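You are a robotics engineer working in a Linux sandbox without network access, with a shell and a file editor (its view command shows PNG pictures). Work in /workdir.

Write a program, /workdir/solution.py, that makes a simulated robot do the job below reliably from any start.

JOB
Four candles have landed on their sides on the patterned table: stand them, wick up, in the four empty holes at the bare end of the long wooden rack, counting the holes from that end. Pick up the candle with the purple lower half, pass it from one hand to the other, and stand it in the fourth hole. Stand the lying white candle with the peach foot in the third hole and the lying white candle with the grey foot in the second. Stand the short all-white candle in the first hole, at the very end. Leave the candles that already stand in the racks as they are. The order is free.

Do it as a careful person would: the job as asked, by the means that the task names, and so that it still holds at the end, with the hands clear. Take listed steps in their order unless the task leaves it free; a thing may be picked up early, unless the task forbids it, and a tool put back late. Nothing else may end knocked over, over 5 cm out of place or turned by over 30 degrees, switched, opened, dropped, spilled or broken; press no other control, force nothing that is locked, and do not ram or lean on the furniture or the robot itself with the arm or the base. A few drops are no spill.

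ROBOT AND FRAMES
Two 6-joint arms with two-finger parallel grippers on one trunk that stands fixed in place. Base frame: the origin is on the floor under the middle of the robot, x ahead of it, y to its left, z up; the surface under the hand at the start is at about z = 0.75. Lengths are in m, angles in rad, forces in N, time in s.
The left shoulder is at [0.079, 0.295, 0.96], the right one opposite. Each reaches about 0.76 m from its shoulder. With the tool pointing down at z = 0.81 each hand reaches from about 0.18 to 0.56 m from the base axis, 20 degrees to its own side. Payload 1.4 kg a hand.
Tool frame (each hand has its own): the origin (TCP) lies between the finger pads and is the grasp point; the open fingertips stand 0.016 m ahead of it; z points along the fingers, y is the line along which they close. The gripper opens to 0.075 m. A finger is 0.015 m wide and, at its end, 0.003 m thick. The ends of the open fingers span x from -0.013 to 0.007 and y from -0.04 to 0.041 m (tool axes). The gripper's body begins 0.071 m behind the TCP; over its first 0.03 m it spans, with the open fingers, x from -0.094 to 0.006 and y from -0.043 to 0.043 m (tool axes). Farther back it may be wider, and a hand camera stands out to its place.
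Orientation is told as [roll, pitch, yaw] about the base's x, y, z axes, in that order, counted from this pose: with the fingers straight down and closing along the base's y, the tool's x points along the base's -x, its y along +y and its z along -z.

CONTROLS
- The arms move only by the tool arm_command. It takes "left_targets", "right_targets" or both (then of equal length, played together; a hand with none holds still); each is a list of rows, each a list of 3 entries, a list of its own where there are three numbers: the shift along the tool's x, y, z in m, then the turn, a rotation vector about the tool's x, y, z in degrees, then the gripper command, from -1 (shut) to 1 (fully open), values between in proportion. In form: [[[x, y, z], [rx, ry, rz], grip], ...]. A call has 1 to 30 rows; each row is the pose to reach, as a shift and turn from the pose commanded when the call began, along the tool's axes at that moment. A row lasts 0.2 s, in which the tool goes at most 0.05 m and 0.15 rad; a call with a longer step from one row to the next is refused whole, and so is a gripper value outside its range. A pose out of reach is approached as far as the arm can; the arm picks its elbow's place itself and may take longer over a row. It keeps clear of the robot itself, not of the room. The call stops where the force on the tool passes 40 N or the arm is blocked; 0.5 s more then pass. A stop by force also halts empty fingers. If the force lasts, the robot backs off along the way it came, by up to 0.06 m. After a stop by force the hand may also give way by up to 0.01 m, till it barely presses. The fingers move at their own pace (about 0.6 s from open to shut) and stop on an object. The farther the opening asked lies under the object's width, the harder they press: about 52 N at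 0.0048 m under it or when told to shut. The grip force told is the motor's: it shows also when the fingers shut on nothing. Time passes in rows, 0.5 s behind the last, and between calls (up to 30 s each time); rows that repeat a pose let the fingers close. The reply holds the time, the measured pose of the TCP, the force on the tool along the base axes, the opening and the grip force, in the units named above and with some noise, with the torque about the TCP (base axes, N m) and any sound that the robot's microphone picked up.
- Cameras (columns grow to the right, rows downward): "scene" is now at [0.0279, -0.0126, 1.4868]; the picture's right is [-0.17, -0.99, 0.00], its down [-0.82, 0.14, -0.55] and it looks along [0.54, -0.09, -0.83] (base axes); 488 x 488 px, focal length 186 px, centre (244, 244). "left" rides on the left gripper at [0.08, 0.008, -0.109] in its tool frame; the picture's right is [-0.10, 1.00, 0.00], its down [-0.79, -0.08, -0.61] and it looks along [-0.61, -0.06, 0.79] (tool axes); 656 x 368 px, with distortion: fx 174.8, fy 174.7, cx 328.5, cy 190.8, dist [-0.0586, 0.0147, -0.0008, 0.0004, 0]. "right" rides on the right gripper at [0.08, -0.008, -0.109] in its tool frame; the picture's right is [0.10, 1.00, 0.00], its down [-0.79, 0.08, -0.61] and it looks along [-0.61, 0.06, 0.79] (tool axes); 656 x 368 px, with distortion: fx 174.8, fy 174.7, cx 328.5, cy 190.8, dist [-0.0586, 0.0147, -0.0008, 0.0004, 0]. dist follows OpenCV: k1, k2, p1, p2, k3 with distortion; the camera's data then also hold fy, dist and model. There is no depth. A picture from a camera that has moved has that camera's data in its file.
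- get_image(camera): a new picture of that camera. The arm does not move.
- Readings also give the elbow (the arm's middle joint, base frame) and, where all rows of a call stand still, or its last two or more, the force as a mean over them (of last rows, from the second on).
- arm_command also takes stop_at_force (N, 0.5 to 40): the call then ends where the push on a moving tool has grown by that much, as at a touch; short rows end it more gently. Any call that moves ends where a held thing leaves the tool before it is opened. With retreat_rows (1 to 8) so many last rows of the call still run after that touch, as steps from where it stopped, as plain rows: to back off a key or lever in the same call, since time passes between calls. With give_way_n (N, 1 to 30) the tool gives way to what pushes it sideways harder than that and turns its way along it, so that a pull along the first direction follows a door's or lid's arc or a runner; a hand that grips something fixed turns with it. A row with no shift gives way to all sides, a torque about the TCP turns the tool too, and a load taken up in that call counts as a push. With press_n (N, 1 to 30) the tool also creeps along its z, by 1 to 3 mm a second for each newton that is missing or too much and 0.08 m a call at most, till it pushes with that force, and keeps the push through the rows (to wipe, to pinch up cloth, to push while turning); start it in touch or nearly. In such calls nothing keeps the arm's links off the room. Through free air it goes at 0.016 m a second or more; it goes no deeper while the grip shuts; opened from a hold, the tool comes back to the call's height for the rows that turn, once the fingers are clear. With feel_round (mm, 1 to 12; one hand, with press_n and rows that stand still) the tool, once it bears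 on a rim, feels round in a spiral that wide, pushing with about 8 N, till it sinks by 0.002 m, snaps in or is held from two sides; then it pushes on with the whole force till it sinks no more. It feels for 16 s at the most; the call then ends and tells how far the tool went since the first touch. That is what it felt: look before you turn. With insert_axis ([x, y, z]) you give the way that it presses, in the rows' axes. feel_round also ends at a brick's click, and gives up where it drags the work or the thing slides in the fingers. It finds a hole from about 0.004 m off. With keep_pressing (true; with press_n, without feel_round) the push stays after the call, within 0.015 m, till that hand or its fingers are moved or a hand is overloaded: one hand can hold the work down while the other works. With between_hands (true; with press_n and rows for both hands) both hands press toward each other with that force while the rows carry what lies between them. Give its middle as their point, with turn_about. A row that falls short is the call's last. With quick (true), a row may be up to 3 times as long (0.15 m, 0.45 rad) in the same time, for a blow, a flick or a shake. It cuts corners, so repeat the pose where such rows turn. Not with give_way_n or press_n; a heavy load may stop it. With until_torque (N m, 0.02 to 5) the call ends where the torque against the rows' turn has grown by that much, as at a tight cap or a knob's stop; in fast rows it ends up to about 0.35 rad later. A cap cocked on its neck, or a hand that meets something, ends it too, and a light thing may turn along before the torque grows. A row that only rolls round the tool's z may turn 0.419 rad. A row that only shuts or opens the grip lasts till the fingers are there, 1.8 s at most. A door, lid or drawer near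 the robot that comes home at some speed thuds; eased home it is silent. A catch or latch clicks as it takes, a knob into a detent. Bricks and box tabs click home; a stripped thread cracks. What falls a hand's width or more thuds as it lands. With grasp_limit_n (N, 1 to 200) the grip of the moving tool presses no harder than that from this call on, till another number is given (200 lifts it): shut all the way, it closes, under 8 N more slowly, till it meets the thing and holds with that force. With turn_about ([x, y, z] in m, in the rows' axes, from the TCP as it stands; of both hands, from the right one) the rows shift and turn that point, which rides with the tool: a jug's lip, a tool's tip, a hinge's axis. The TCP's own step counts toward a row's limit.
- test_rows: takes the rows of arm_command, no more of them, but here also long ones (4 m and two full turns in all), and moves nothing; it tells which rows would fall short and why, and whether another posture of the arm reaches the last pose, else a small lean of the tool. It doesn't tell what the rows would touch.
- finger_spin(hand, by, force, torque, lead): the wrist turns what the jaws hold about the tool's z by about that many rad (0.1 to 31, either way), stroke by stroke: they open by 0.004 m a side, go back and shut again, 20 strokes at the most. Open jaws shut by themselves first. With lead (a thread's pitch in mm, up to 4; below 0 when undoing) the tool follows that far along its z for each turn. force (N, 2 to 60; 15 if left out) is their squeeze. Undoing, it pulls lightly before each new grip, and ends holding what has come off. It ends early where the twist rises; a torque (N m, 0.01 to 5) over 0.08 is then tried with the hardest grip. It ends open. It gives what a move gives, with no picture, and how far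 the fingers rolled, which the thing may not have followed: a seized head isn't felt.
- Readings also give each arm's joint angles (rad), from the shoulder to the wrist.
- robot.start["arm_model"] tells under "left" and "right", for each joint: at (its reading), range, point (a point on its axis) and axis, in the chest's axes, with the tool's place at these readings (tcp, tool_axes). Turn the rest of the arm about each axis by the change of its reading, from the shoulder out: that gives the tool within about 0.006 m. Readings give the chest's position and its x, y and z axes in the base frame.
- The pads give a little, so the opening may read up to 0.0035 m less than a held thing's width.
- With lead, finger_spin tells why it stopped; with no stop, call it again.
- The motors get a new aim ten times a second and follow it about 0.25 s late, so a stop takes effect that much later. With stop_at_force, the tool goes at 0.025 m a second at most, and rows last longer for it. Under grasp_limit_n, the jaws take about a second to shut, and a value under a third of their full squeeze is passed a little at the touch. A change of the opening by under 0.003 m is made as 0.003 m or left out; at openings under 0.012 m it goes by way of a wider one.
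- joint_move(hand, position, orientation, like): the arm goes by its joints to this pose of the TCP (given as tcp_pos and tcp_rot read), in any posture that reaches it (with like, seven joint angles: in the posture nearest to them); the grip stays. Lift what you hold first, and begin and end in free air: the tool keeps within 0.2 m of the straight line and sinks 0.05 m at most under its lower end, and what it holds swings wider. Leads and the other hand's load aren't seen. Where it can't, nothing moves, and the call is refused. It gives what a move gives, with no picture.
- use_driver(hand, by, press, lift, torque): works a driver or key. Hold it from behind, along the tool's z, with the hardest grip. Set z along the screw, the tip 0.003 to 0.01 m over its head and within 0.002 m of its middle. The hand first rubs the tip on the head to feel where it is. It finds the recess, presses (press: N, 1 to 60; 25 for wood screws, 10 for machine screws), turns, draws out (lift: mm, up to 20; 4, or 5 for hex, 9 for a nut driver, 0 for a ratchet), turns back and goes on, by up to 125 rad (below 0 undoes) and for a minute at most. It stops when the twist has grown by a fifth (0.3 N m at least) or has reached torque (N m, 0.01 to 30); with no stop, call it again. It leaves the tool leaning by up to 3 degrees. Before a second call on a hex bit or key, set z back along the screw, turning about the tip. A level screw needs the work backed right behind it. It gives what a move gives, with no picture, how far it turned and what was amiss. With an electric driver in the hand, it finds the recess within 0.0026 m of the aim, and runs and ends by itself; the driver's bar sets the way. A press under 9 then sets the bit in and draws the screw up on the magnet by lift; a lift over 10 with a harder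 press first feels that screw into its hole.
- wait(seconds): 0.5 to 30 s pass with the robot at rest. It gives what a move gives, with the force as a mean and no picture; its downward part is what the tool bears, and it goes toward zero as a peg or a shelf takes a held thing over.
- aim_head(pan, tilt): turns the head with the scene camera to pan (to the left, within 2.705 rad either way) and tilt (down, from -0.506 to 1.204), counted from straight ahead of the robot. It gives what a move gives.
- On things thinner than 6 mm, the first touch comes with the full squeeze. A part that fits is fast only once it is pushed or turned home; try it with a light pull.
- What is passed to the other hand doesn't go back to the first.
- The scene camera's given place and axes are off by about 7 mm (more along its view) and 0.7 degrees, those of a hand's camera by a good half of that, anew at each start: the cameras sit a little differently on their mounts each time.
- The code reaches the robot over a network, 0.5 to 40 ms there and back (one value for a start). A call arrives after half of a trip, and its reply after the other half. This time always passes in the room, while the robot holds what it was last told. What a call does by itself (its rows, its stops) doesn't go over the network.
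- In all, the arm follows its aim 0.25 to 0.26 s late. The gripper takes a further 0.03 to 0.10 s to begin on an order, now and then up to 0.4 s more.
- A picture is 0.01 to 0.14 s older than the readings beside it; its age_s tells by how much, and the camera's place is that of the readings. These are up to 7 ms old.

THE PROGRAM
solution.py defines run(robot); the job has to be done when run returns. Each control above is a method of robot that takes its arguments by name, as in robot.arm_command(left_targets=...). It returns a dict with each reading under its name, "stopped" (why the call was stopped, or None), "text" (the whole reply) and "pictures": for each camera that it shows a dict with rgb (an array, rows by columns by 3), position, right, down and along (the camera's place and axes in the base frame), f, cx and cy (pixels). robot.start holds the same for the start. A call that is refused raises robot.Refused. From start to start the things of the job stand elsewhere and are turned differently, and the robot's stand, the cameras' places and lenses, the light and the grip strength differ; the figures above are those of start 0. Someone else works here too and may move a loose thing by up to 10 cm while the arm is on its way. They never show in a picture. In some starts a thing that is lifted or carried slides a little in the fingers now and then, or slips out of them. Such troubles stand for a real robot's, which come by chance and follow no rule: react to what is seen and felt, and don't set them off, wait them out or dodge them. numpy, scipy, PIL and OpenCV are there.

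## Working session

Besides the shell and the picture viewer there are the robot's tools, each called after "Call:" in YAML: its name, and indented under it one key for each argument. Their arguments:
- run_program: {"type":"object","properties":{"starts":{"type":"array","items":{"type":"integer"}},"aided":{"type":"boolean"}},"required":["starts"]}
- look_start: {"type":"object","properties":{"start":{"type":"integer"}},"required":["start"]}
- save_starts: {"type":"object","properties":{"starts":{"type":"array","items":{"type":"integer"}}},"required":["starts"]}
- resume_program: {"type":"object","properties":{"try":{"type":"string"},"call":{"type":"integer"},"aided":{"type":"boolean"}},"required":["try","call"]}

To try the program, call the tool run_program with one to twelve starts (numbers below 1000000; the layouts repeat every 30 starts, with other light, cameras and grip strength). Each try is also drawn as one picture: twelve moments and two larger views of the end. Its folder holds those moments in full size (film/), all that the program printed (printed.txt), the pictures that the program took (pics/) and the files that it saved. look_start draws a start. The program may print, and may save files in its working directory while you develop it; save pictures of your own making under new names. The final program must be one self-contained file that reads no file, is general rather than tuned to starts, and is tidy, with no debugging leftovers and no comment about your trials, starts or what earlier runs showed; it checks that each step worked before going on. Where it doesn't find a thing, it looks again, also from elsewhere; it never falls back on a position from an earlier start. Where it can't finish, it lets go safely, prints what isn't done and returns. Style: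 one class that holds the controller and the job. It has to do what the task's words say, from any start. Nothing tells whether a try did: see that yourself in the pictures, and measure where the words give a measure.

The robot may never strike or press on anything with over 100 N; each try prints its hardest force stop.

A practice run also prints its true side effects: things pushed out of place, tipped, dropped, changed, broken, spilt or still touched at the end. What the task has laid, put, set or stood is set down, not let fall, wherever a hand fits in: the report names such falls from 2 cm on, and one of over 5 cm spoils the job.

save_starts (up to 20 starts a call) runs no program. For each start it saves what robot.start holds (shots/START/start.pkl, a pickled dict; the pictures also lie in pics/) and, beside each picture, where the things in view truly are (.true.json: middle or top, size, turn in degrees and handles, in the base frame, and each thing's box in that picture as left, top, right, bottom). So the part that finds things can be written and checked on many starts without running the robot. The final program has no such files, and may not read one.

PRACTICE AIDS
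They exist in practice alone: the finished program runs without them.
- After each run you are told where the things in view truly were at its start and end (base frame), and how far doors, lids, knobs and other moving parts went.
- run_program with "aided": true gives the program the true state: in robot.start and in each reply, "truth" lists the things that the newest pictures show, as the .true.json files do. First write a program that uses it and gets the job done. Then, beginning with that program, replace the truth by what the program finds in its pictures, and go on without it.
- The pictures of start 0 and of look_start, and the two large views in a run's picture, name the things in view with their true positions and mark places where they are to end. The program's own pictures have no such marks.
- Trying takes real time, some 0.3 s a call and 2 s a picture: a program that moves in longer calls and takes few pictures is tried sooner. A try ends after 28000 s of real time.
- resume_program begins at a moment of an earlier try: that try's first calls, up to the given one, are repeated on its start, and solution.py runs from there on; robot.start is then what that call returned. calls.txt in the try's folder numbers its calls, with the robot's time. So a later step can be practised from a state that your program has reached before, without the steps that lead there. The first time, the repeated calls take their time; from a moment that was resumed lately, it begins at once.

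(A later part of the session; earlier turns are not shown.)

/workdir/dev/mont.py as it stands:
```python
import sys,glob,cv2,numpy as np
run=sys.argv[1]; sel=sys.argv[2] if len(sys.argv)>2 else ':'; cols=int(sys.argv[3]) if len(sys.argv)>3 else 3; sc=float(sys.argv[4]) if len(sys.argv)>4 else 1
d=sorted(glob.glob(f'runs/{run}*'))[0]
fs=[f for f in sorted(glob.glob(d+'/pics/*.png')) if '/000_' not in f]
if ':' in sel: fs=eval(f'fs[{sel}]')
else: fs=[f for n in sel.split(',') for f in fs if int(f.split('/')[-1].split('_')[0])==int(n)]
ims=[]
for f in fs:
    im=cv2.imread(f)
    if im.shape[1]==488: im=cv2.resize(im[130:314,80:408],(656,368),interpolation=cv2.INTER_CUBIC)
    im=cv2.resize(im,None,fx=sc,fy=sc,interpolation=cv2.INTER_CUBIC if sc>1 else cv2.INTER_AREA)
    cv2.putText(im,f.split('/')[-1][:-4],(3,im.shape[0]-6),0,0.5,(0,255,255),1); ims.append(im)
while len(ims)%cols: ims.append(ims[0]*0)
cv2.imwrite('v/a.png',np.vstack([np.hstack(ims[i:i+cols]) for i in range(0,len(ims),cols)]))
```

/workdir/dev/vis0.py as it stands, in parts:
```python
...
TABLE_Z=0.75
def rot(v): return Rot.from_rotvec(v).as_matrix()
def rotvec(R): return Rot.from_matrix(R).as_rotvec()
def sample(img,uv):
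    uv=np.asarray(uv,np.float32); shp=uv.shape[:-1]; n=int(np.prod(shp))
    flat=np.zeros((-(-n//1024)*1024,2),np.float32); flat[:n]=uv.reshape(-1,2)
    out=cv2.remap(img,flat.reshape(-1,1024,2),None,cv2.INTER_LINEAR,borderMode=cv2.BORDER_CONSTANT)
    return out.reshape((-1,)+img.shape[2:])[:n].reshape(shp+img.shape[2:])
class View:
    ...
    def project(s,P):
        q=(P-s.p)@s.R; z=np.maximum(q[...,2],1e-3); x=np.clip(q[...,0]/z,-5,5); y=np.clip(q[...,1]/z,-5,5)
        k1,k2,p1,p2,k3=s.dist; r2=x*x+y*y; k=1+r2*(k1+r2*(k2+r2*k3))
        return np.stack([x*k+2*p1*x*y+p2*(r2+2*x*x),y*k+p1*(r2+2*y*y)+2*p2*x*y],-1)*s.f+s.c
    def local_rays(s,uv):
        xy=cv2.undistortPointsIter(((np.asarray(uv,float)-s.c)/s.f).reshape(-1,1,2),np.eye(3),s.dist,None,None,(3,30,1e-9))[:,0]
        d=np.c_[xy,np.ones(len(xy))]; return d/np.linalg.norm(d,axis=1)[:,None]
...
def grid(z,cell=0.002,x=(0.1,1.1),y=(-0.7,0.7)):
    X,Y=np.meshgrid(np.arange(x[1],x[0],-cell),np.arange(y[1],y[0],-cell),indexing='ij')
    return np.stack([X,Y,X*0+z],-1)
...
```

View /workdir/v/a.png

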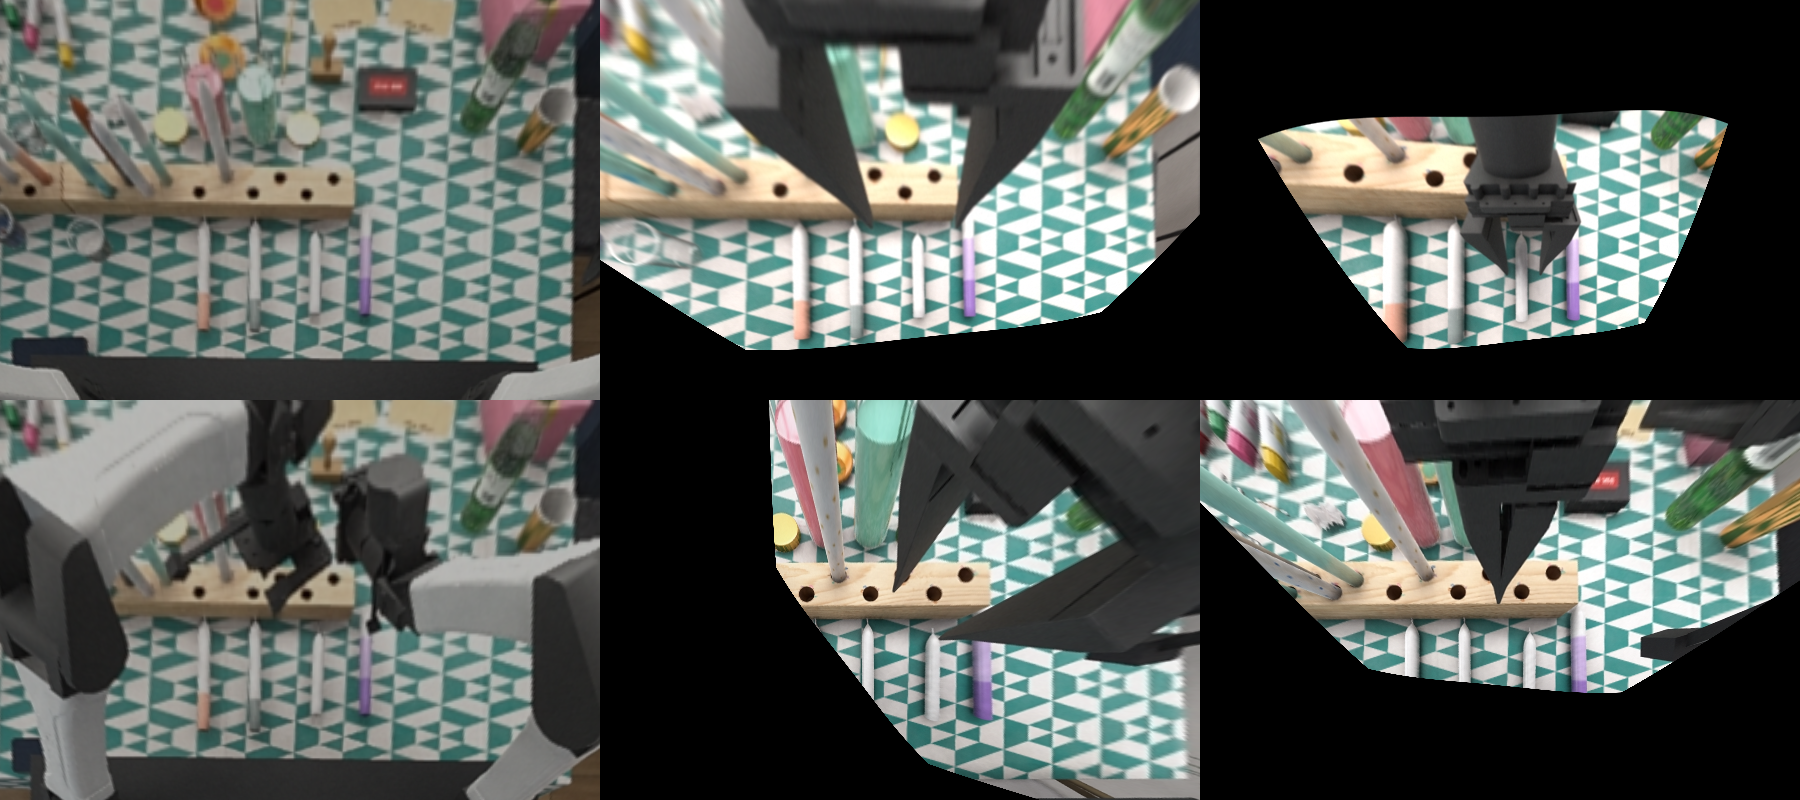

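```bash
cd /workdir; cat > dev/loc0.py <<'E'
from vis0 import *
def cloth_signal(v,mask):
    """-1 white, +1 teal, plus where that looks like cloth"""
    lum=v.rgb.mean(2); 
    bright=np.percentile(lum[mask],85)
    m=mask&(lum>0.3*bright)
    t=v.teal[m]
    hi=np.percentile(t,90); lo=np.median(v.teal[m&(lum>0.85*bright)&(v.teal>-0.06)])
    sig=(v.teal-lo)/(hi-lo)
    ok=m&(sig>-0.2)&(sig<1.6)
    return np.clip(sig,0,1).astype(np.float32),ok
class Map:
    def __init__(s,v):
        s.v=v; s.cell=0.002; s.o=np.array([1.1,0.7])
        G=grid(0.75); uv=v.project(G)
        m=np.zeros(v.teal.shape,np.uint8); cv2.fillConvexPoly(m,v.project(np.array([[0.15,-.7,.75],[1.1,-.7,.75],[1.1,.7,.75],[.15,.7,.75]])).astype(np.int32),1)
        sig,ok=cloth_signal(v,m>0)
        s.sig=cv2.GaussianBlur(sample(sig,uv),(0,0),0.8); ok=sample(ok.astype(np.float32),uv)>0.99
        near=lambda b:ndimage.distance_transform_edt(~b)*s.cell<0.025
        s.ok=(ok&near(ok&(s.sig>0.7))&near(ok&(s.sig<0.3))).astype(np.float32)
        s.lv={}
        for sg in (3,1.5,0):
            im=cv2.GaussianBlur(s.sig,(0,0),sg) if sg else s.sig
            gx,gy=np.gradient(im,-s.cell)
            s.lv[sg]=np.dstack([im,gx,gy,s.ok])
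    def at(s,P,sg): return sample(s.lv[sg],((s.o-P[...,:2])/s.cell)[...,::-1])
    def locate(s,v,pivot,search=True):
        H,W=v.teal.shape
        uv=np.mgrid[2:W-2:2,1:H-1:2].reshape(2,-1).T
        d=v.local_rays(uv); dw=d@v.R.T
        dist=(TABLE_Z-v.p[2])/np.minimum(dw[:,2],-1e-6)
        keep=(dist<0.6)&(dw[:,2]<-0.2)
        m=np.zeros((H,W),np.uint8); m[uv[keep,1],uv[keep,0]]=1; m=cv2.dilate(m,np.ones((3,3)))>0
        sig,ok=cloth_signal(v,m); ok=cv2.erode(ok.astype(np.uint8),np.ones((5,5)))>0
        keep&=ok[uv[:,1],uv[:,0]]
        uv=uv[keep]; d=d[keep]; val=sig[uv[:,1],uv[:,0]]
        def hit(p,R,d):
            dw=d@R.T; t=(TABLE_Z-p[2])/np.minimum(dw[:,2:],-0.02); return p+dw*t,dw,t
        def score(p,R,k,sg):
            m=s.at(hit(p,R,d[k])[0],sg); return np.mean(m[:,3]*(m[:,0]-0.45)*(val[k]-0.45))
        def refine(p,R,k,levels):
            for sg in levels:
                P,dw,t=hit(p,R,d[k]); m=s.at(P,sg)
                w=m[:,3]>0.99
                e=m[:,0]-val[k]
                g=np.c_[m[:,1:3],-(m[:,1]*dw[:,0]+m[:,2]*dw[:,1])/np.minimum(dw[:,2],-0.02)]
                J=np.c_[g,np.cross(dw*t,g)]
                w=w/(1+(e/0.35)**2)**2
                A=J.T@(J*w[:,None])+np.diag([1e3]*3+[10]*3)
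                x=-1.3*np.linalg.solve(A,J.T@(w*e)); p=p+x[:3]; R=rot(x[3:])@R
            return p,R
        k=slice(None,None,max(1,len(d)//1500))
        c=[]
        for w in itertools.product(np.radians([-6,-4,-2,0,2,4,6]),repeat=3):
            Q=rot(w); p=pivot+Q@(v.p-pivot); R=Q@v.R; c.append((score(p,R,k,3),p,R))
        c.sort(key=lambda a:-a[0])
        c=[refine(p,R,k,[3]*6+[1.5]*4) for _,p,R in c[:6]]
        sc=[score(p,R,k,0) for p,R in c]
        p,R=refine(*c[int(np.argmax(sc))],slice(None),[1.5]*2+[0]*8)
        m=s.at(hit(p,R,d)[0],0); w=m[:,3]>0.99
        return p,R,np.corrcoef(m[w,0],val[w])[0,1],w.sum(),sc
if __name__=='__main__':
    import sys,glob
    log=pickle.load(open(glob.glob(f'runs/{sys.argv[1]}*')[0]+'/log.pkl','rb'))
    M=Map(View(log[0]['pic']))
    G=grid(0.75,x=(0.1,0.9),y=(-0.6,0.6)); ims=[]
    for l in log:
        if l['cam']=='scene': continue
        v=View(l['pic']); tcp=np.array(l['r'][l['cam']+'_tcp_pos']); t=time.time()
        p,R,c,n,sc=M.locate(v,tcp)
        Q=R@v.R.T
        print(l['cam'],l['tag'],'tcp err',((p+Q@(tcp-v.p)-tcp)*1000).round(1),'rot',np.degrees(rotvec(Q)).round(2),round(c,2),n,np.round(sc,2),round(time.time()-t,2))
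        v.p,v.R=p,R
        im=sample(v.rgb,v.project(G))[...,::-1].copy(); e=cv2.Canny((M.at(G,0)[...,0]*255).astype(np.uint8),100,200)>0; im[e]=(0,0,255); ims.append(im)
    cv2.imwrite('v/a.png',np.vstack([np.hstack([ims[i] for i in (0,2,6)]),np.hstack([ims[i] for i in (7,9,10)])]).astype(np.uint8))
E
python3 dev/loc0.py 003
```

```text
right high tcp err [ 0.4 14.3  2.2] rot [-2.43 -0.44 -1.99] 0.95 26317 [0.13 0.13 0.13 0.13 0.13 0.13] 0.09
right pre tcp err [ 2.8 15.4  2.6] rot [-2.93 -0.65 -1.44] 0.92 36610 [0.13 0.13 0.13 0.12 0.13 0.13] 0.09
right pre2 tcp err [ 3.6 15.6  2.2] rot [-3.12 -0.55 -1.21] 0.92 40476 [0.13 0.13 0.13 0.13 0.13 0.13] 0.1
right touch tcp err [ 3.7 15.   1.7] rot [-3.11 -0.47 -1.22] 0.92 40624 [0.13 0.11 0.13 0.13 0.13 0.13] 0.1
right shut tcp err [ 3.3 15.4  2.2] rot [-3.09 -0.38 -1.23] 0.92 42080 [0.13 0.13 0.13 0.13 0.13 0.13] 0.1
right lift tcp err [ 3.2 14.   1.9] rot [-2.86 -0.4  -1.82] 0.92 36735 [0.13 0.13 0.13 0.13 0.13 0.13] 0.09
right up tcp err [-2.6 13.3 -5. ] rot [-0.87  0.62 -2.47] 0.87 6267 [0.11 0.11 0.11 0.07 0.07 0.07] 0.06
right hover tcp err [  1.2  20.6 -11. ] rot [-0.67  1.02 -2.94] 0.6 2188 [0.04 0.04 0.02 0.03 0.03 0.02] 0.06
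left obs tcp err [-1.2 23.1  5.8] rot [ 0.4  -0.86 -0.8 ] 0.88 12871 [0.09 0.09 0.09 0.09 0.09 0.08] 0.07
right hover tcp err [-7.5 15.5 -7.5] rot [-0.52  1.15 -1.58] 0.63 2579 [0.04 0.04 0.04 0.04 0.02 0.04] 0.07
left obs tcp err [-1.6 22.4  4.8] rot [ 0.33 -0.59 -0.98] 0.88 17313 [0.1  0.1  0.09 0.1  0.1  0.08] 0.08
left obs tcp err [-3.3 18.   3.6] rot [ 0.37 -0.77 -1.25] 0.88 24983 [0.12 0.12 0.12 0.12 0.12 0.12] 0.09
```

View /workdir/v/a.png

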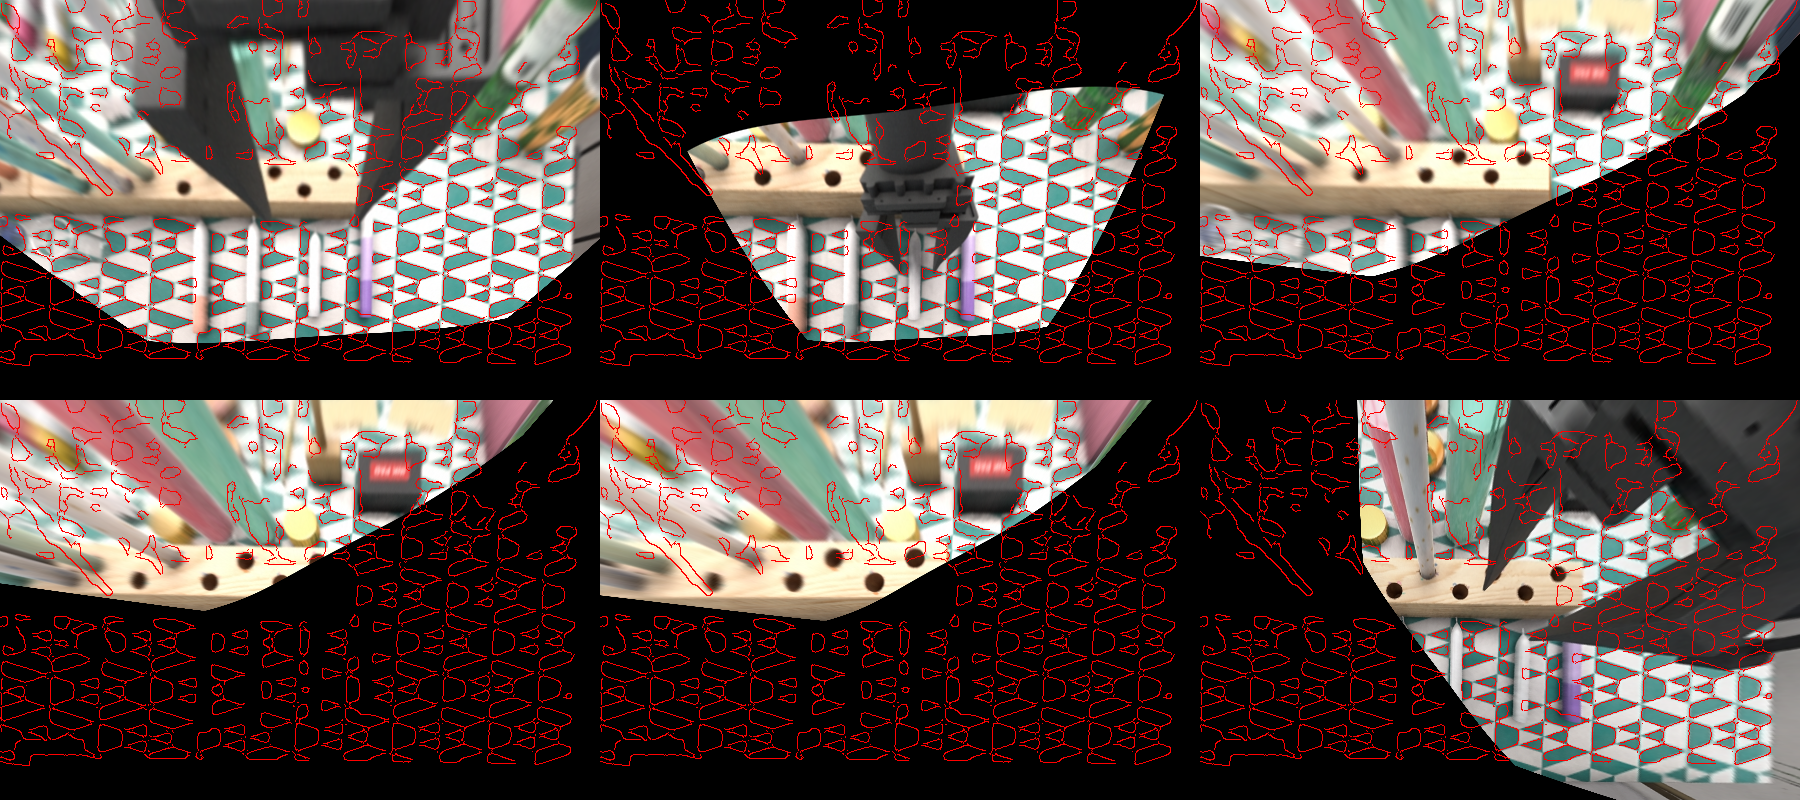

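```bash
cd /workdir; cat > dev/base.py <<'E'
import numpy as np, pickle, time, sys
sys.path.insert(0,'/workdir/dev')
from scipy.spatial.transform import Rotation as Rot
np.set_printoptions(precision=4,suppress=True,linewidth=200)
def rot(v): return Rot.from_rotvec(v).as_matrix()
D=np.diag([-1.,1,-1])
def tool(yaw,pitch): return rot([0,0,np.radians(yaw)])@rot([0,-np.radians(pitch),0])@D
class B:
    def __init__(s,robot):
        s.robot=robot; s.r=robot.start; s.grip={h:(1 if s.r[h+'_grip_width']>0.05 else -1) for h in ['left','right']}; s.log=[]
        s.cmd={h:s.pose(h) for h in s.grip}; s.moves=[]
    def pose(s,h):
        return np.array(s.r[h+'_tcp_pos']), Rot.from_euler('xyz',s.r[h+'_tcp_rot']).as_matrix()@D
    def move(s,h,p=None,R=None,grip=None,step=0.03,hold=0,**kw):
        p0,R0=s.cmd[h]
        p=p0 if p is None else np.array(p); R=R0 if R is None else R
        if grip is not None: s.grip[h]=grip
        d=R0.T@(p-p0); w=Rot.from_matrix(R0.T@R).as_rotvec()
        n=int(max(1,np.ceil(np.linalg.norm(d)/step),np.ceil(np.linalg.norm(w)/0.12)))
        rows=[[(d*i/n).tolist(),np.degrees(w*i/n).tolist(),s.grip[h]] for i in range(1,n+1)]
        rows+=rows[-1:]*hold
        s.r=s.robot.arm_command(**{h+'_targets':rows},**kw)
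        s.cmd[h]=(p,R) if not s.r['stopped'] else s.pose(h)
        s.moves.append((h,p,R,{k:v for k,v in s.r.items() if k not in('pictures','truth')}))
        s.show(h,p,R)
    def show(s,h,p,R):
        p1,R1=s.pose(h)
        print(s.r['time_s'],h,p1,'err',((p1-p)*1000).round(1),np.degrees(Rot.from_matrix(R1@R.T).as_rotvec()).round(1),'F',s.r[h+'_contact_force'],'w',s.r[h+'_grip_width'],s.r[h+'_finger_force'],s.r['stopped'],{k:v for k,v in s.r.items() if k not in s.robot.start and 'allow' not in k and 'mean' not in k})
    def pic(s,c,tag=''):
        r=s.robot.get_image(camera=c)
        s.log.append(dict(cam=c,tag=tag,pic=r['pictures'][c],truth=r.get('truth'),r={k:v for k,v in s.r.items() if k!='pictures'}))
        s.truth={t['name']:t for t in r.get('truth') or []}
        return r['pictures'][c]
    def save(s): pickle.dump(s.log,open('log.pkl','wb')); pickle.dump(s.moves,open('moves.pkl','wb'))
E
cat dev/base.py > solution.py; cat >> solution.py <<'E'
def run(robot):
    s=B(robot); T={t['name']:t for t in robot.start['truth']}
    s.move('left',[0.25,0.45,1.0],tool(0,0))
    s.move('right',[0.25,-0.45,1.0],tool(0,0))
    s.r=robot.aim_head(pan=0,tilt=1.0); s.pic('scene','survey')
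    c=np.array(T['short candle']['centre']); foot=c-[0.0865,0,0]
    a=24; L=0.085
    g=foot+[L,0,0.006]
    R=tool(0,-a)
    s.move('right',g+[0,0,0.15],tool(0,0)); s.pic('right','high')
    s.move('right',g+[0,0,0.05],tool(0,-a+5)); s.pic('right','pre')
    s.move('right',g+[0,0,0.02],R,grip=0.5); s.pic('right','pre2')
    for dz in [0.01,0.005,0.002,0,-0.002,-0.004,-0.006,-0.008]:
        s.move('right',g+[0,0,dz],R); s.pic('right','touch')
    s.move('right',g+[0,0,-0.002],R)
    s.move('right',grip=-1); s.pic('right','shut'); print(s.truth.get('short candle'))
    s.move('right',g+[0,0,0.02],R); s.pic('right','lift0'); print(s.truth.get('short candle'))
    s.move('right',g+[0,0,0.08],tool(0,-5)); s.pic('right','lift'); print(s.truth.get('short candle'))
    s.move('right',g+[0.06,-0.03,0.2],tool(25,60)); s.pic('right','up'); print(s.truth.get('short candle'))
    h=np.array(T['last free rack hole']['top']); h[2]=0.797
    R=tool(25,90-a)
    s.move('right',h+[0,0,L+0.03],R); s.pic('right','hover'); print(s.truth.get('short candle'))
    s.move('left',h+[-0.12,0.1,0.15],tool(-30,60),grip=-1); s.pic('left','obs')
    s.move('left',h+[-0.07,0.06,0.11],tool(-35,60)); s.pic('left','obs'); s.pic('scene')
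    p=h+[0,0,L+0.02]
    for i in range(3):
        s.move('right',p,R); s.pic('right','hover'); t=s.truth.get('short candle'); print(t); s.pic('left','obs')
        p=p+np.r_[(h-t['centre'])[:2]*0.7,-0.003]
    for i in range(10):
        p=p-[0,0,0.003]
        s.move('right',p,R); s.pic('right','ins'); t=s.truth.get('short candle'); print(t); s.pic('left','obs')
    s.save()
E
```

```text
(no output)
```

Call:
run_program:
  starts: [4]
  aided: true

```text
start 4: the program ran to its end; ended at 45 s after 81 calls; force stops 0; side effects: none; picture: runs/004_start4/film.png
truly, at the start (base frame, m): lilac dipped candle middle [0.383, -0.15, 0.761], turned 90.0 degrees; third free rack hole top [0.482, 0.068, 0.773], turned 90.0 degrees; drying block middle [1.587, -1.065, 0.823], turned 86.0 degrees; peach dipped candle middle [0.349, 0.167, 0.761], turned 90.0 degrees; fourth free rack hole top [0.512, 0.018, 0.773], turned 90.0 degrees; grey dipped candle middle [0.349, 0.067, 0.761], turned 90.0 degrees; fifth free rack hole top [0.482, -0.032, 0.773], turned 90.0 degrees; short candle middle [0.357, -0.05, 0.761], turned 90.0 degrees; last free rack hole top [0.512, -0.082, 0.773], turned 90.0 degrees; gold dot candle middle [0.512, 0.118, 0.886], turned -150.0 degrees; mint dipped candle middle [0.499, 0.231, 0.875], turned 161.0 degrees; dotted candle middle [0.475, 0.267, 0.875], turned 159.0 degrees; end drying rack middle [0.498, 0.15, 0.773], turned 90.0 degrees; copper painted candle middle [0.497, 0.297, 0.876], turned 160.0 degrees; cloud pattern candle middle [0.472, 0.339, 0.875], turned 157.0 degrees; spotted candle middle [0.498, 0.364, 0.878], turned 159.0 degrees
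truly, at the end (base frame, m): lilac dipped candle middle [0.383, -0.15, 0.761], turned 90.0 degrees; drying block middle [1.587, -1.065, 0.823], turned 86.0 degrees; peach dipped candle middle [0.349, 0.167, 0.761], turned 90.0 degrees; fourth free rack hole top [0.512, 0.018, 0.773], turned 90.0 degrees; grey dipped candle middle [0.349, 0.067, 0.761], turned 90.0 degrees; fifth free rack hole top [0.482, -0.032, 0.773], turned 90.0 degrees; short candle middle [0.355, -0.052, 0.761], turned 91.0 degrees; last free rack hole top [0.512, -0.082, 0.773], turned 90.0 degrees; rubber stamp middle [0.75, -0.07, 0.788], turned 90.0 degrees; ink pad lid middle [0.716, -0.19, 0.764], turned 90.0 degrees; ink pad middle [0.716, -0.19, 0.758], turned 90.0 degrees; gift card middle [0.882, -0.105, 0.751], its own corners [[0.929, -0.162, 0.75], [0.91, -0.036, 0.75], [0.835, -0.048, 0.75], [0.854, -0.174, 0.75]], 100% lying open; gold dot candle middle [0.512, 0.118, 0.886], turned -150.0 degrees; yellow paint brush middle [0.816, 0.007, 0.753], turned -97.0 degrees; mint jar lid middle [0.635, -0.025, 0.756], turned 90.0 degrees; gift card middle [0.882, -0.26, 0.75], its own corners [[0.905, -0.33, 0.75], [0.933, -0.207, 0.75], [0.859, -0.19, 0.75], [0.831, -0.313, 0.75]], 100% lying open
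}
{'name': 'short candle', 'centre': [0.355, -0.052, 0.761], 'size': [0.022, 0.022, 0.173], 'yaw': 91.0, 'tilt': 90, 'foot_top_z': [0.746, 0.776]}
37.6 right [ 0.7731 -0.1279  0.9096] err [-68.6  17.1  22.6] [ 0.4 -2.5 -0. ] F [-2.9, -0.4, 0.6] w 0.0 43.3 None {}
{'name': 'short candle', 'centre': [0.355, -0.052, 0.761], 'size': [0.022, 0.022, 0.173], 'yaw': 91.0, 'tilt': 90, 'foot_top_z': [0.746, 0.776]}
38.5 right [ 0.7708 -0.1289  0.8935] err [-70.9  16.1   9.5] [ 0.1 -1.  -0.1] F [-1.2, 0.6, 1.0] w 0.0 43.2 None {}
{'name': 'short candle', 'centre': [0.355, -0.052, 0.761], 'size': [0.022, 0.022, 0.173], 'yaw': 91.0, 'tilt': 90, 'foot_top_z': [0.746, 0.776]}
39.5 right [ 0.767  -0.129   0.8727] err [-74.7  16.   -8.3] [-0.3  1.   0. ] F [-4.7, 0.1, -0.2] w 0.0 43.4 None {}
{'name': 'short candle', 'centre': [0.355, -0.052, 0.761], 'size': [0.022, 0.022, 0.173], 'yaw': 91.0, 'tilt': 90, 'foot_top_z': [0.746, 0.776]}
40.3 right [ 0.7681 -0.1297  0.8721] err [-73.6  15.3  -5.9] [-0.2  0.6 -0.1] F [8.0, 2.4, -1.0] w 0.0 42.7 None {}
{'name': 'short candle', 'centre': [0.355, -0.052, 0.761], 'size': [0.022, 0.022, 0.173], 'yaw': 91.0, 'tilt': 90, 'foot_top_z': [0.746, 0.776]}
41.1 right [ 0.7674 -0.1294  0.8665] err [-74.3  15.6  -8.5] [-0.3  0.9 -0.1] F [7.9, 2.0, -1.4] w 0.0 43.3 None {}
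{'name': 'short candle', 'centre': [0.355, -0.052, 0.761], 'size': [0.022, 0.022, 0.173], 'yaw': 91.0, 'tilt': 90, 'foot_top_z': [0.746, 0.776]}
42.0 right [ 0.7679 -0.1296  0.8652] err [-73.8  15.4  -6.8] [-0.2  0.8 -0.1] F [12.2, 2.5, -2.7] w 0.0 42.7 None {}
{'name': 'short candle', 'centre': [0.355, -0.052, 0.761], 'size': [0.022, 0.022, 0.173], 'yaw': 91.0, 'tilt': 90, 'foot_top_z': [0.746, 0.776]}
42.8 right [ 0.7683 -0.1291  0.8652] err [-73.4  15.9  -3.8] [-0.2  0.6 -0.1] F [6.2, 0.5, -1.0] w 0.0 43.4 None {}
{'name': 'short candle', 'centre': [0.355, -0.052, 0.761], 'size': [0.022, 0.022, 0.173], 'yaw': 91.0, 'tilt': 90, 'foot_top_z': [0.746, 0.776]}
43.6 right [ 0.7674 -0.1289  0.8598] err [-74.3  16.1  -6.2] [-0.2  0.8 -0.1] F [-4.0, 0.0, 0.0] w 0.0 42.6 None {}
{'name': 'short candle', 'centre': [0.355, -0.052, 0.761], 'size': [0.022, 0.022, 0.173], 'yaw': 91.0, 'tilt': 90, 'foot_top_z': [0.746, 0.776]}
44.4 right [ 0.7686 -0.1292  0.8611] err [-73.1  15.8  -1.9] [-0.2  0.4 -0.1] F [1.8, -0.3, -0.3] w 0.0 43.1 None {}
{'name': 'short candle', 'centre': [0.355, -0.052, 0.761], 'size': [0.022, 0.022, 0.173], 'yaw': 91.0, 'tilt': 90, 'foot_top_z': [0.746, 0.776]}
```

```bash
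cd /workdir; head -24 runs/004_start4/printed.txt | cut -c1-220; python3 dev/loc0.py 004 | head -16 | cut -c1-90; python3 dev/mont.py 004 7:13 2 1.3
```

```text
2.7 left [0.2471 0.4505 1.0006] err [-2.9  0.5  0.6] [ 0.6 -0.1  0.4] F [-3.3, -2.8, -3.9] w 0.075 0.1 None {}
5.5 right [ 0.2476 -0.4492  0.9984] err [-2.4  0.8 -1.6] [-0.4  0.  -0.3] F [-3.3, 1.9, -3.0] w 0.075 0.1 None {}
10.3 right [ 0.3568 -0.049   0.9196] err [1.3 1.  2.6] [ 0.6 -0.1  0.1] F [-7.7, -6.2, -2.3] w 0.075 0.1 None {}
11.6 right [ 0.3579 -0.049   0.8195] err [2.4 1.  2.5] [ 0.3 -0.8  0. ] F [-7.6, -3.6, 1.1] w 0.075 0.0 None {}
12.6 right [ 0.3581 -0.0484  0.7907] err [2.6 1.6 3.7] [ 0.2 -0.8 -0.1] F [-9.0, -4.7, 1.5] w 0.056 0.1 None {}
13.4 right [ 0.3582 -0.0485  0.789 ] err [ 2.7  1.5 12. ] [ 0.3 -0.7  0.1] F [-8.1, -3.5, 4.0] w 0.0559 0.0 None {}
14.2 right [ 0.3581 -0.0483  0.7887] err [ 2.6  1.7 16.7] [ 0.3 -0.6  0.1] F [-4.5, -3.3, 6.5] w 0.0559 0.0 None {}
14.9 right [ 0.358  -0.0479  0.7887] err [ 2.5  2.1 19.7] [ 0.5 -0.6 -0. ] F [0.4, -0.1, 6.9] w 0.0559 0.1 None {}
15.7 right [ 0.3579 -0.0478  0.7886] err [ 2.4  2.2 21.6] [ 0.7 -0.5 -0. ] F [0.8, 0.1, 8.3] w 0.0559 0.0 None {}
16.5 right [ 0.3578 -0.0476  0.7885] err [ 2.3  2.4 23.5] [ 0.7 -0.5 -0. ] F [0.4, -0.4, 7.9] w 0.0559 0.0 None {}
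17.2 right [ 0.3578 -0.0474  0.7883] err [ 2.3  2.6 25.3] [ 0.8 -0.5 -0.1] F [0.5, 0.0, 8.5] w 0.0559 0.0 None {}
18.0 right [ 0.358  -0.047   0.7882] err [ 2.5  3.  27.2] [ 0.8 -0.5  0. ] F [-1.3, -1.7, 9.4] w 0.0559 0.1 None {}
18.8 right [ 0.358  -0.0469  0.7881] err [ 2.5  3.1 29.1] [ 0.8 -0.5  0. ] F [-2.4, -1.8, 9.4] w 0.0559 0.1 None {}
19.6 right [ 0.3582 -0.0481  0.7888] err [ 2.7  1.9 23.8] [ 0.8 -0.4  0. ] F [-0.1, 0.1, 6.6] w 0.0559 0.0 None {}
21.1 right [ 0.3532 -0.0426  0.7934] err [-2.3  7.4 28.4] [2.4 1.1 0.1] F [0.5, 0.0, 0.7] w 0.0 43.4 stopped in row 1 (right hand): the held thing left the tool; the commanded pose is now the measured one {'stopped in ro
{'name': 'short candle', 'centre': [0.355, -0.048, 0.761], 'size': [0.022, 0.022, 0.173], 'yaw': 91.0, 'tilt': 90, 'foot_top_z': [0.748, 0.775]}
21.8 right [ 0.355  -0.0492  0.7904] err [-0.5  0.8  3.4] [0.3 0.2 0.3] F [-2.0, -2.0, 2.6] w 0.0 43.3 None {}
{'name': 'short candle', 'centre': [0.355, -0.05, 0.761], 'size': [0.022, 0.022, 0.173], 'yaw': 91.0, 'tilt': 90, 'foot_top_z': [0.746, 0.776]}
23.0 right [ 0.3567 -0.0513  0.8394] err [ 1.2 -1.3 -7.6] [-0.2 -0.   0.2] F [6.3, 4.2, 0.1] w 0.0 42.9 None {}
{'name': 'short candle', 'centre': [0.355, -0.052, 0.761], 'size': [0.022, 0.022, 0.173], 'yaw': 91.0, 'tilt': 90, 'foot_top_z': [0.746, 0.776]}
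25.8 right [ 0.4161 -0.0799  0.962 ] err [ 0.6  0.1 -5. ] [-0.2  0.1 -0.2] F [2.5, 3.6, 0.5] w 0.0 42.6 None {}
{'name': 'short candle', 'centre': [0.355, -0.052, 0.761], 'size': [0.022, 0.022, 0.173], 'yaw': 91.0, 'tilt': 90, 'foot_top_z': [0.746, 0.776]}
27.1 right [ 0.5082 -0.0815  0.9117] err [-3.8  0.5 -0.3] [-0.  -0.3 -0.2] F [-4.9, -1.5, 1.7] w 0.0 43.4 None {}
{'name': 'short candle', 'centre': [0.355, -0.052, 0.761], 'size': [0.022, 0.022, 0.173], 'yaw': 91.0, 'tilt': 90, 'foot_top_z': [0.746, 0.776]}
right high tcp err [ 0.7 13.5  2.5] rot [-2.44 -0.49 -2.08] 0.95 26593 [0.13 0.13 0.13 0.1
right pre tcp err [ 3.4 15.4  2.2] rot [-3.03 -0.55 -1.31] 0.92 39165 [0.13 0.13 0.13 0.13
right pre2 tcp err [ 3.8 15.6  2.1] rot [-3.16 -0.57 -1.11] 0.92 41047 [0.13 0.13 0.13 0.1
right touch tcp err [ 3.8 15.5  2.7] rot [-3.15 -0.54 -1.07] 0.92 41147 [0.13 0.13 0.13 0.
right touch tcp err [ 4.  15.3  3. ] rot [-3.14 -0.54 -1.08] 0.92 41091 [0.13 0.13 0.13 0.
right touch tcp err [ 3.6 15.1  2.9] rot [-3.14 -0.52 -1.11] 0.93 40984 [0.13 0.13 0.13 0.
right touch tcp err [ 3.8 14.8  3.1] rot [-3.11 -0.47 -1.14] 0.92 41263 [0.13 0.13 0.13 0.
right touch tcp err [ 3.9 14.8  3.1] rot [-3.12 -0.46 -1.14] 0.92 41217 [0.13 0.13 0.13 0.
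right touch tcp err [ 3.9 14.7  3.3] rot [-3.12 -0.45 -1.15] 0.92 41193 [0.14 0.14 0.14 0.
right touch tcp err [ 3.8 14.6  3.6] rot [-3.14 -0.43 -1.17] 0.92 41366 [0.13 0.13 0.13 0.
right touch tcp err [ 3.8 14.6  3.7] rot [-3.14 -0.42 -1.18] 0.92 41404 [0.13 0.13 0.13 0.
right shut tcp err [ 4.1 15.1  1.5] rot [-3.17 -0.32 -1.13] 0.92 43224 [0.13 0.13 0.13 0.1
right lift0 tcp err [ 3.5 15.5  2.2] rot [-3.05 -0.41 -1.09] 0.93 42557 [0.13 0.13 0.13 0.
right lift tcp err [ 2.4 13.8  2.2] rot [-2.77 -0.41 -1.92] 0.93 33350 [0.13 0.13 0.13 0.1
right up tcp err [-2.7 14.6 -5.5] rot [-0.72  1.08 -2.19] 0.85 6321 [0.11 0.11 0.07 0.07 0
right hover tcp err [-3.2 16.3 -5.9] rot [-0.31  1.44 -2.34] 0.78 2813 [0.07 0.05 0.07 0.0
```

View /workdir/v/a.png

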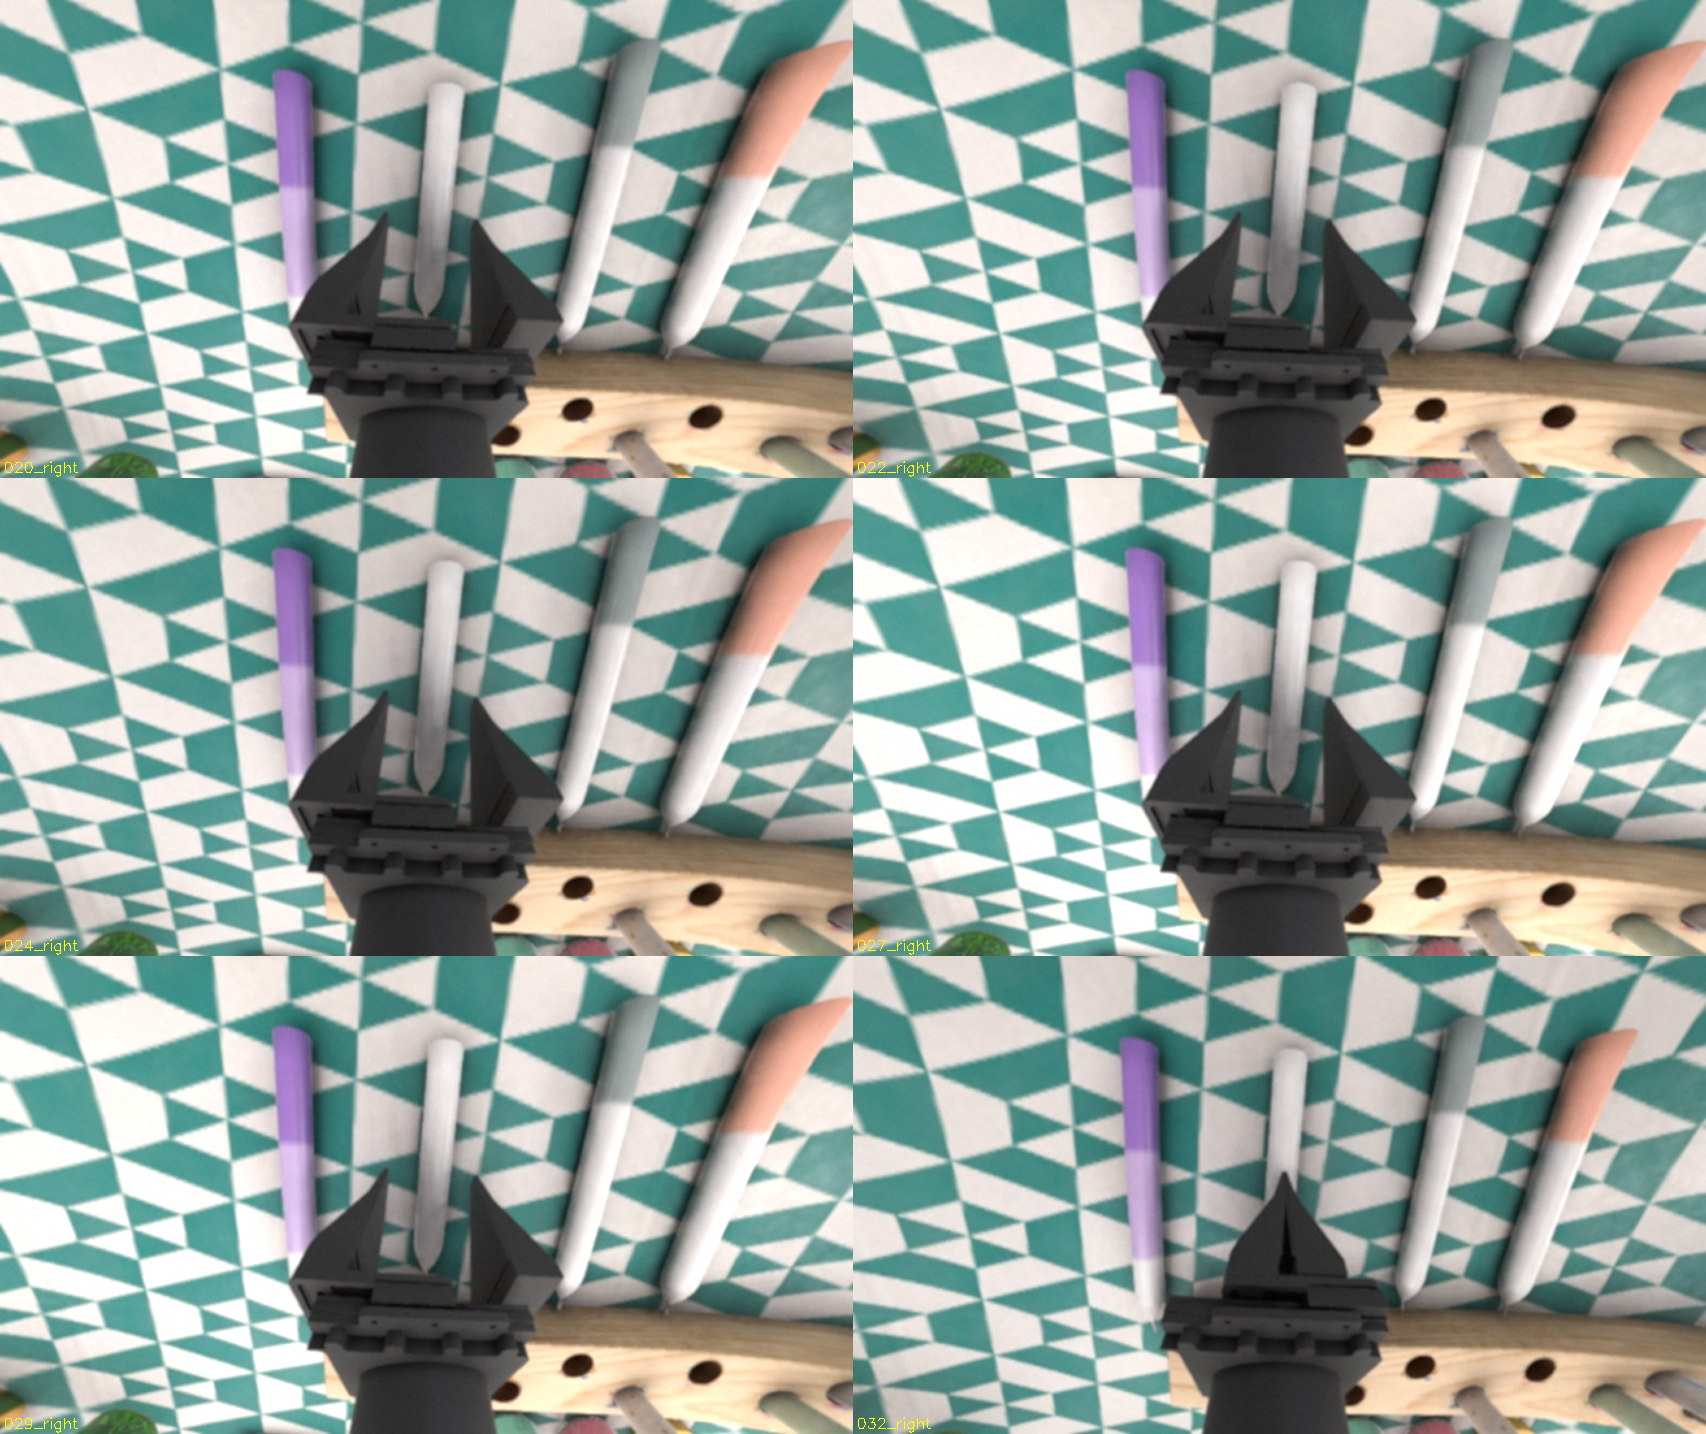

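```bash
cd /workdir; python3 -c "
import pickle
for h,p,R,r in pickle.load(open('runs/004_start4/moves.pkl','rb'))[3:16]: print(r['right_tcp_pos'],r['right_joint angles'],r['right_contact_force'],r['right_ft_torque'])
"
cat dev/base.py > solution.py; cat >> solution.py <<'E'
def run(robot):
    s=B(robot)
    s.move('left',[0.25,0.45,1.0],tool(0,0))
    s.move('right',[0.25,-0.45,1.0],tool(0,0))
    s.r=robot.aim_head(pan=0,tilt=1.0); s.pic('scene','survey')
    s.move('right',[0.33,-0.15,1.0],tool(0,0))
    s.move('left',[0.36,0.2,1.06],tool(-45,40))
    s.move('left',[0.36,0.0,1.06],tool(-90,52),grip=-1); s.pic('left'); s.pic('right'); s.pic('scene')
    s.move('left',[0.36,0.0,1.14],tool(-90,70),grip=-1); s.pic('left')
    s.move('right',[0.33,-0.15,1.0],tool(-85,0)); s.pic('left'); s.pic('scene')
    s.move('right',[0.33,-0.2,1.0],tool(0,0))
    s.move('right',[0.35,-0.2,1.0],tool(90,0)); s.pic('left'); s.pic('scene')
    s.move('right',grip=-0.4); s.pic('left')
    s.save()
E
```

```text
[0.3579, -0.049, 0.8195] [0.569, 0.997, 0.0, 1.089, 1.325, 1.398, 0.545] [-7.6, -3.6, 1.1] [-0.01, -0.03, -0.01]
[0.3581, -0.0484, 0.7907] [0.555, 1.141, 0.0, 0.969, 1.379, 1.358, 0.518] [-9.0, -4.7, 1.5] [-0.06, -0.12, -0.05]
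[0.3582, -0.0485, 0.789] [0.555, 1.145, 0.0, 0.967, 1.379, 1.358, 0.515] [-8.1, -3.5, 4.0] [0.09, -0.39, -0.09]
[0.3581, -0.0483, 0.7887] [0.555, 1.147, 0.0, 0.967, 1.377, 1.356, 0.515] [-4.5, -3.3, 6.5] [0.09, -0.49, -0.11]
[0.358, -0.0479, 0.7887] [0.555, 1.147, 0.0, 0.967, 1.377, 1.354, 0.515] [0.4, -0.1, 6.9] [0.21, -0.71, -0.18]
[0.3579, -0.0478, 0.7886] [0.555, 1.147, 0.0, 0.969, 1.375, 1.349, 0.513] [0.8, 0.1, 8.3] [0.24, -0.75, -0.14]
[0.3578, -0.0476, 0.7885] [0.555, 1.147, 0.0, 0.969, 1.375, 1.349, 0.513] [0.4, -0.4, 7.9] [0.25, -0.81, -0.19]
[0.3578, -0.0474, 0.7883] [0.555, 1.147, 0.0, 0.969, 1.374, 1.347, 0.513] [0.5, 0.0, 8.5] [0.28, -0.89, -0.16]
[0.358, -0.047, 0.7882] [0.555, 1.148, 0.0, 0.969, 1.374, 1.347, 0.513] [-1.3, -1.7, 9.4] [0.34, -0.93, -0.17]
[0.358, -0.0469, 0.7881] [0.555, 1.148, 0.0, 0.969, 1.374, 1.347, 0.513] [-2.4, -1.8, 9.4] [0.28, -0.94, -0.18]
[0.3582, -0.0481, 0.7888] [0.553, 1.147, 0.0, 0.969, 1.375, 1.347, 0.51] [-0.1, 0.1, 6.6] [0.18, -0.63, -0.14]
[0.3532, -0.0426, 0.7934] [0.559, 1.148, 0.0, 0.962, 1.391, 1.311, 0.499] [0.5, 0.0, 0.7] [-0.01, 0.07, -0.01]
[0.355, -0.0492, 0.7904] [0.557, 1.147, 0.0, 0.967, 1.391, 1.351, 0.51] [-2.0, -2.0, 2.6] [0.08, 0.0, 0.02]
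```

Call:
run_program:
  starts: [4]
  aided: true

```text
start 4: the program ran to its end; ended at 26 s after 21 calls; force stops 0; side effects: none; picture: runs/005_start4/film.png
truly, at the start (base frame, m): lilac dipped candle middle [0.383, -0.15, 0.761], turned 90.0 degrees; third free rack hole top [0.482, 0.068, 0.773], turned 90.0 degrees; drying block middle [1.587, -1.065, 0.823], turned 86.0 degrees; peach dipped candle middle [0.349, 0.167, 0.761], turned 90.0 degrees; fourth free rack hole top [0.512, 0.018, 0.773], turned 90.0 degrees; grey dipped candle middle [0.349, 0.067, 0.761], turned 90.0 degrees; fifth free rack hole top [0.482, -0.032, 0.773], turned 90.0 degrees; short candle middle [0.357, -0.05, 0.761], turned 90.0 degrees; last free rack hole top [0.512, -0.082, 0.773], turned 90.0 degrees; gold dot candle middle [0.512, 0.118, 0.886], turned -150.0 degrees; mint dipped candle middle [0.499, 0.231, 0.875], turned 161.0 degrees; dotted candle middle [0.475, 0.267, 0.875], turned 159.0 degrees; end drying rack middle [0.498, 0.15, 0.773], turned 90.0 degrees; copper painted candle middle [0.497, 0.297, 0.876], turned 160.0 degrees; cloud pattern candle middle [0.472, 0.339, 0.875], turned 157.0 degrees; spotted candle middle [0.498, 0.364, 0.878], turned 159.0 degrees
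truly, at the end (base frame, m): lilac dipped candle middle [0.383, -0.15, 0.761], turned 90.0 degrees; third free rack hole top [0.482, 0.068, 0.773], turned 90.0 degrees; drying block middle [1.587, -1.065, 0.823], turned 86.0 degrees; peach dipped candle middle [0.349, 0.167, 0.761], turned 90.0 degrees; fourth free rack hole top [0.512, 0.018, 0.773], turned 90.0 degrees; grey dipped candle middle [0.349, 0.067, 0.761], turned 90.0 degrees; fifth free rack hole top [0.482, -0.032, 0.773], turned 90.0 degrees; short candle middle [0.357, -0.05, 0.761], turned 90.0 degrees; last free rack hole top [0.512, -0.082, 0.773], turned 90.0 degrees; gold dot candle middle [0.512, 0.118, 0.886], turned -150.0 degrees; lid middle [0.67, -0.37, 0.978], turned 120.0 degrees; mint dipped candle middle [0.499, 0.231, 0.875], turned 161.0 degrees; soda bottle middle [0.67, -0.37, 0.866], turned 120.0 degrees; dotted candle middle [0.475, 0.267, 0.875], turned 159.0 degrees; mint jar lid middle [0.635, -0.025, 0.756], turned 90.0 degrees; end drying rack middle [0.498, 0.15, 0.773], turned 90.0 degrees
2.7 left [0.2471 0.4505 1.0006] err [-2.9  0.5  0.6] [ 0.6 -0.1  0.4] F [-3.3, -2.8, -3.9] w 0.075 0.1 None {}
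5.5 right [ 0.2476 -0.4492  0.9984] err [-2.4  0.8 -1.6] [-0.4  0.  -0.3] F [-3.3, 1.9, -3.0] w 0.075 0.1 None {}
9.5 right [ 0.3298 -0.1501  1.0029] err [-0.2 -0.1  2.9] [ 0.6 -0.2  0.1] F [-5.9, -3.3, -3.8] w 0.075 0.1 None {}
12.0 left [0.3601 0.2021 1.059 ] err [ 0.1  2.1 -1. ] [0.4 0.2 0.3] F [-2.1, 1.2, 0.5] w 0.075 0.2 None {}
13.9 left [0.361  0.0027 1.0586] err [ 1.   2.7 -1.4] [ 0.2 -0.1  0.7] F [0.1, 0.3, 0.3] w 0.0 43.2 None {}
15.2 left [ 0.3604 -0.0006  1.136 ] err [ 0.4 -0.6 -4. ] [0.7 0.2 0. ] F [-5.5, 0.1, -4.0] w 0.0 43.2 None {}
18.4 right [ 0.33   -0.1494  0.9987] err [ 0.   0.6 -1.3] [-0.2  0.7  0.4] F [2.0, 0.7, 0.7] w 0.075 0.0 None {}
21.6 right [ 0.3287 -0.2011  1.0011] err [-1.3 -1.1  1.1] [ 0.1 -0.3 -0.6] F [-3.1, 0.0, -2.1] w 0.075 0.1 None {}
24.9 right [ 0.3505 -0.2002  0.9976] err [ 0.5 -0.2 -2.4] [-0.2  0.3 -0.7] F [1.2, 0.0, -0.3] w 0.075 0.0 None {}
26.3 right [ 0.3504 -0.2003  0.9976] err [ 0.4 -0.3 -2.4] [-0.2  0.4 -0.5] F [1.6, 1.0, 0.4] w 0.022 0.1 None {}
```

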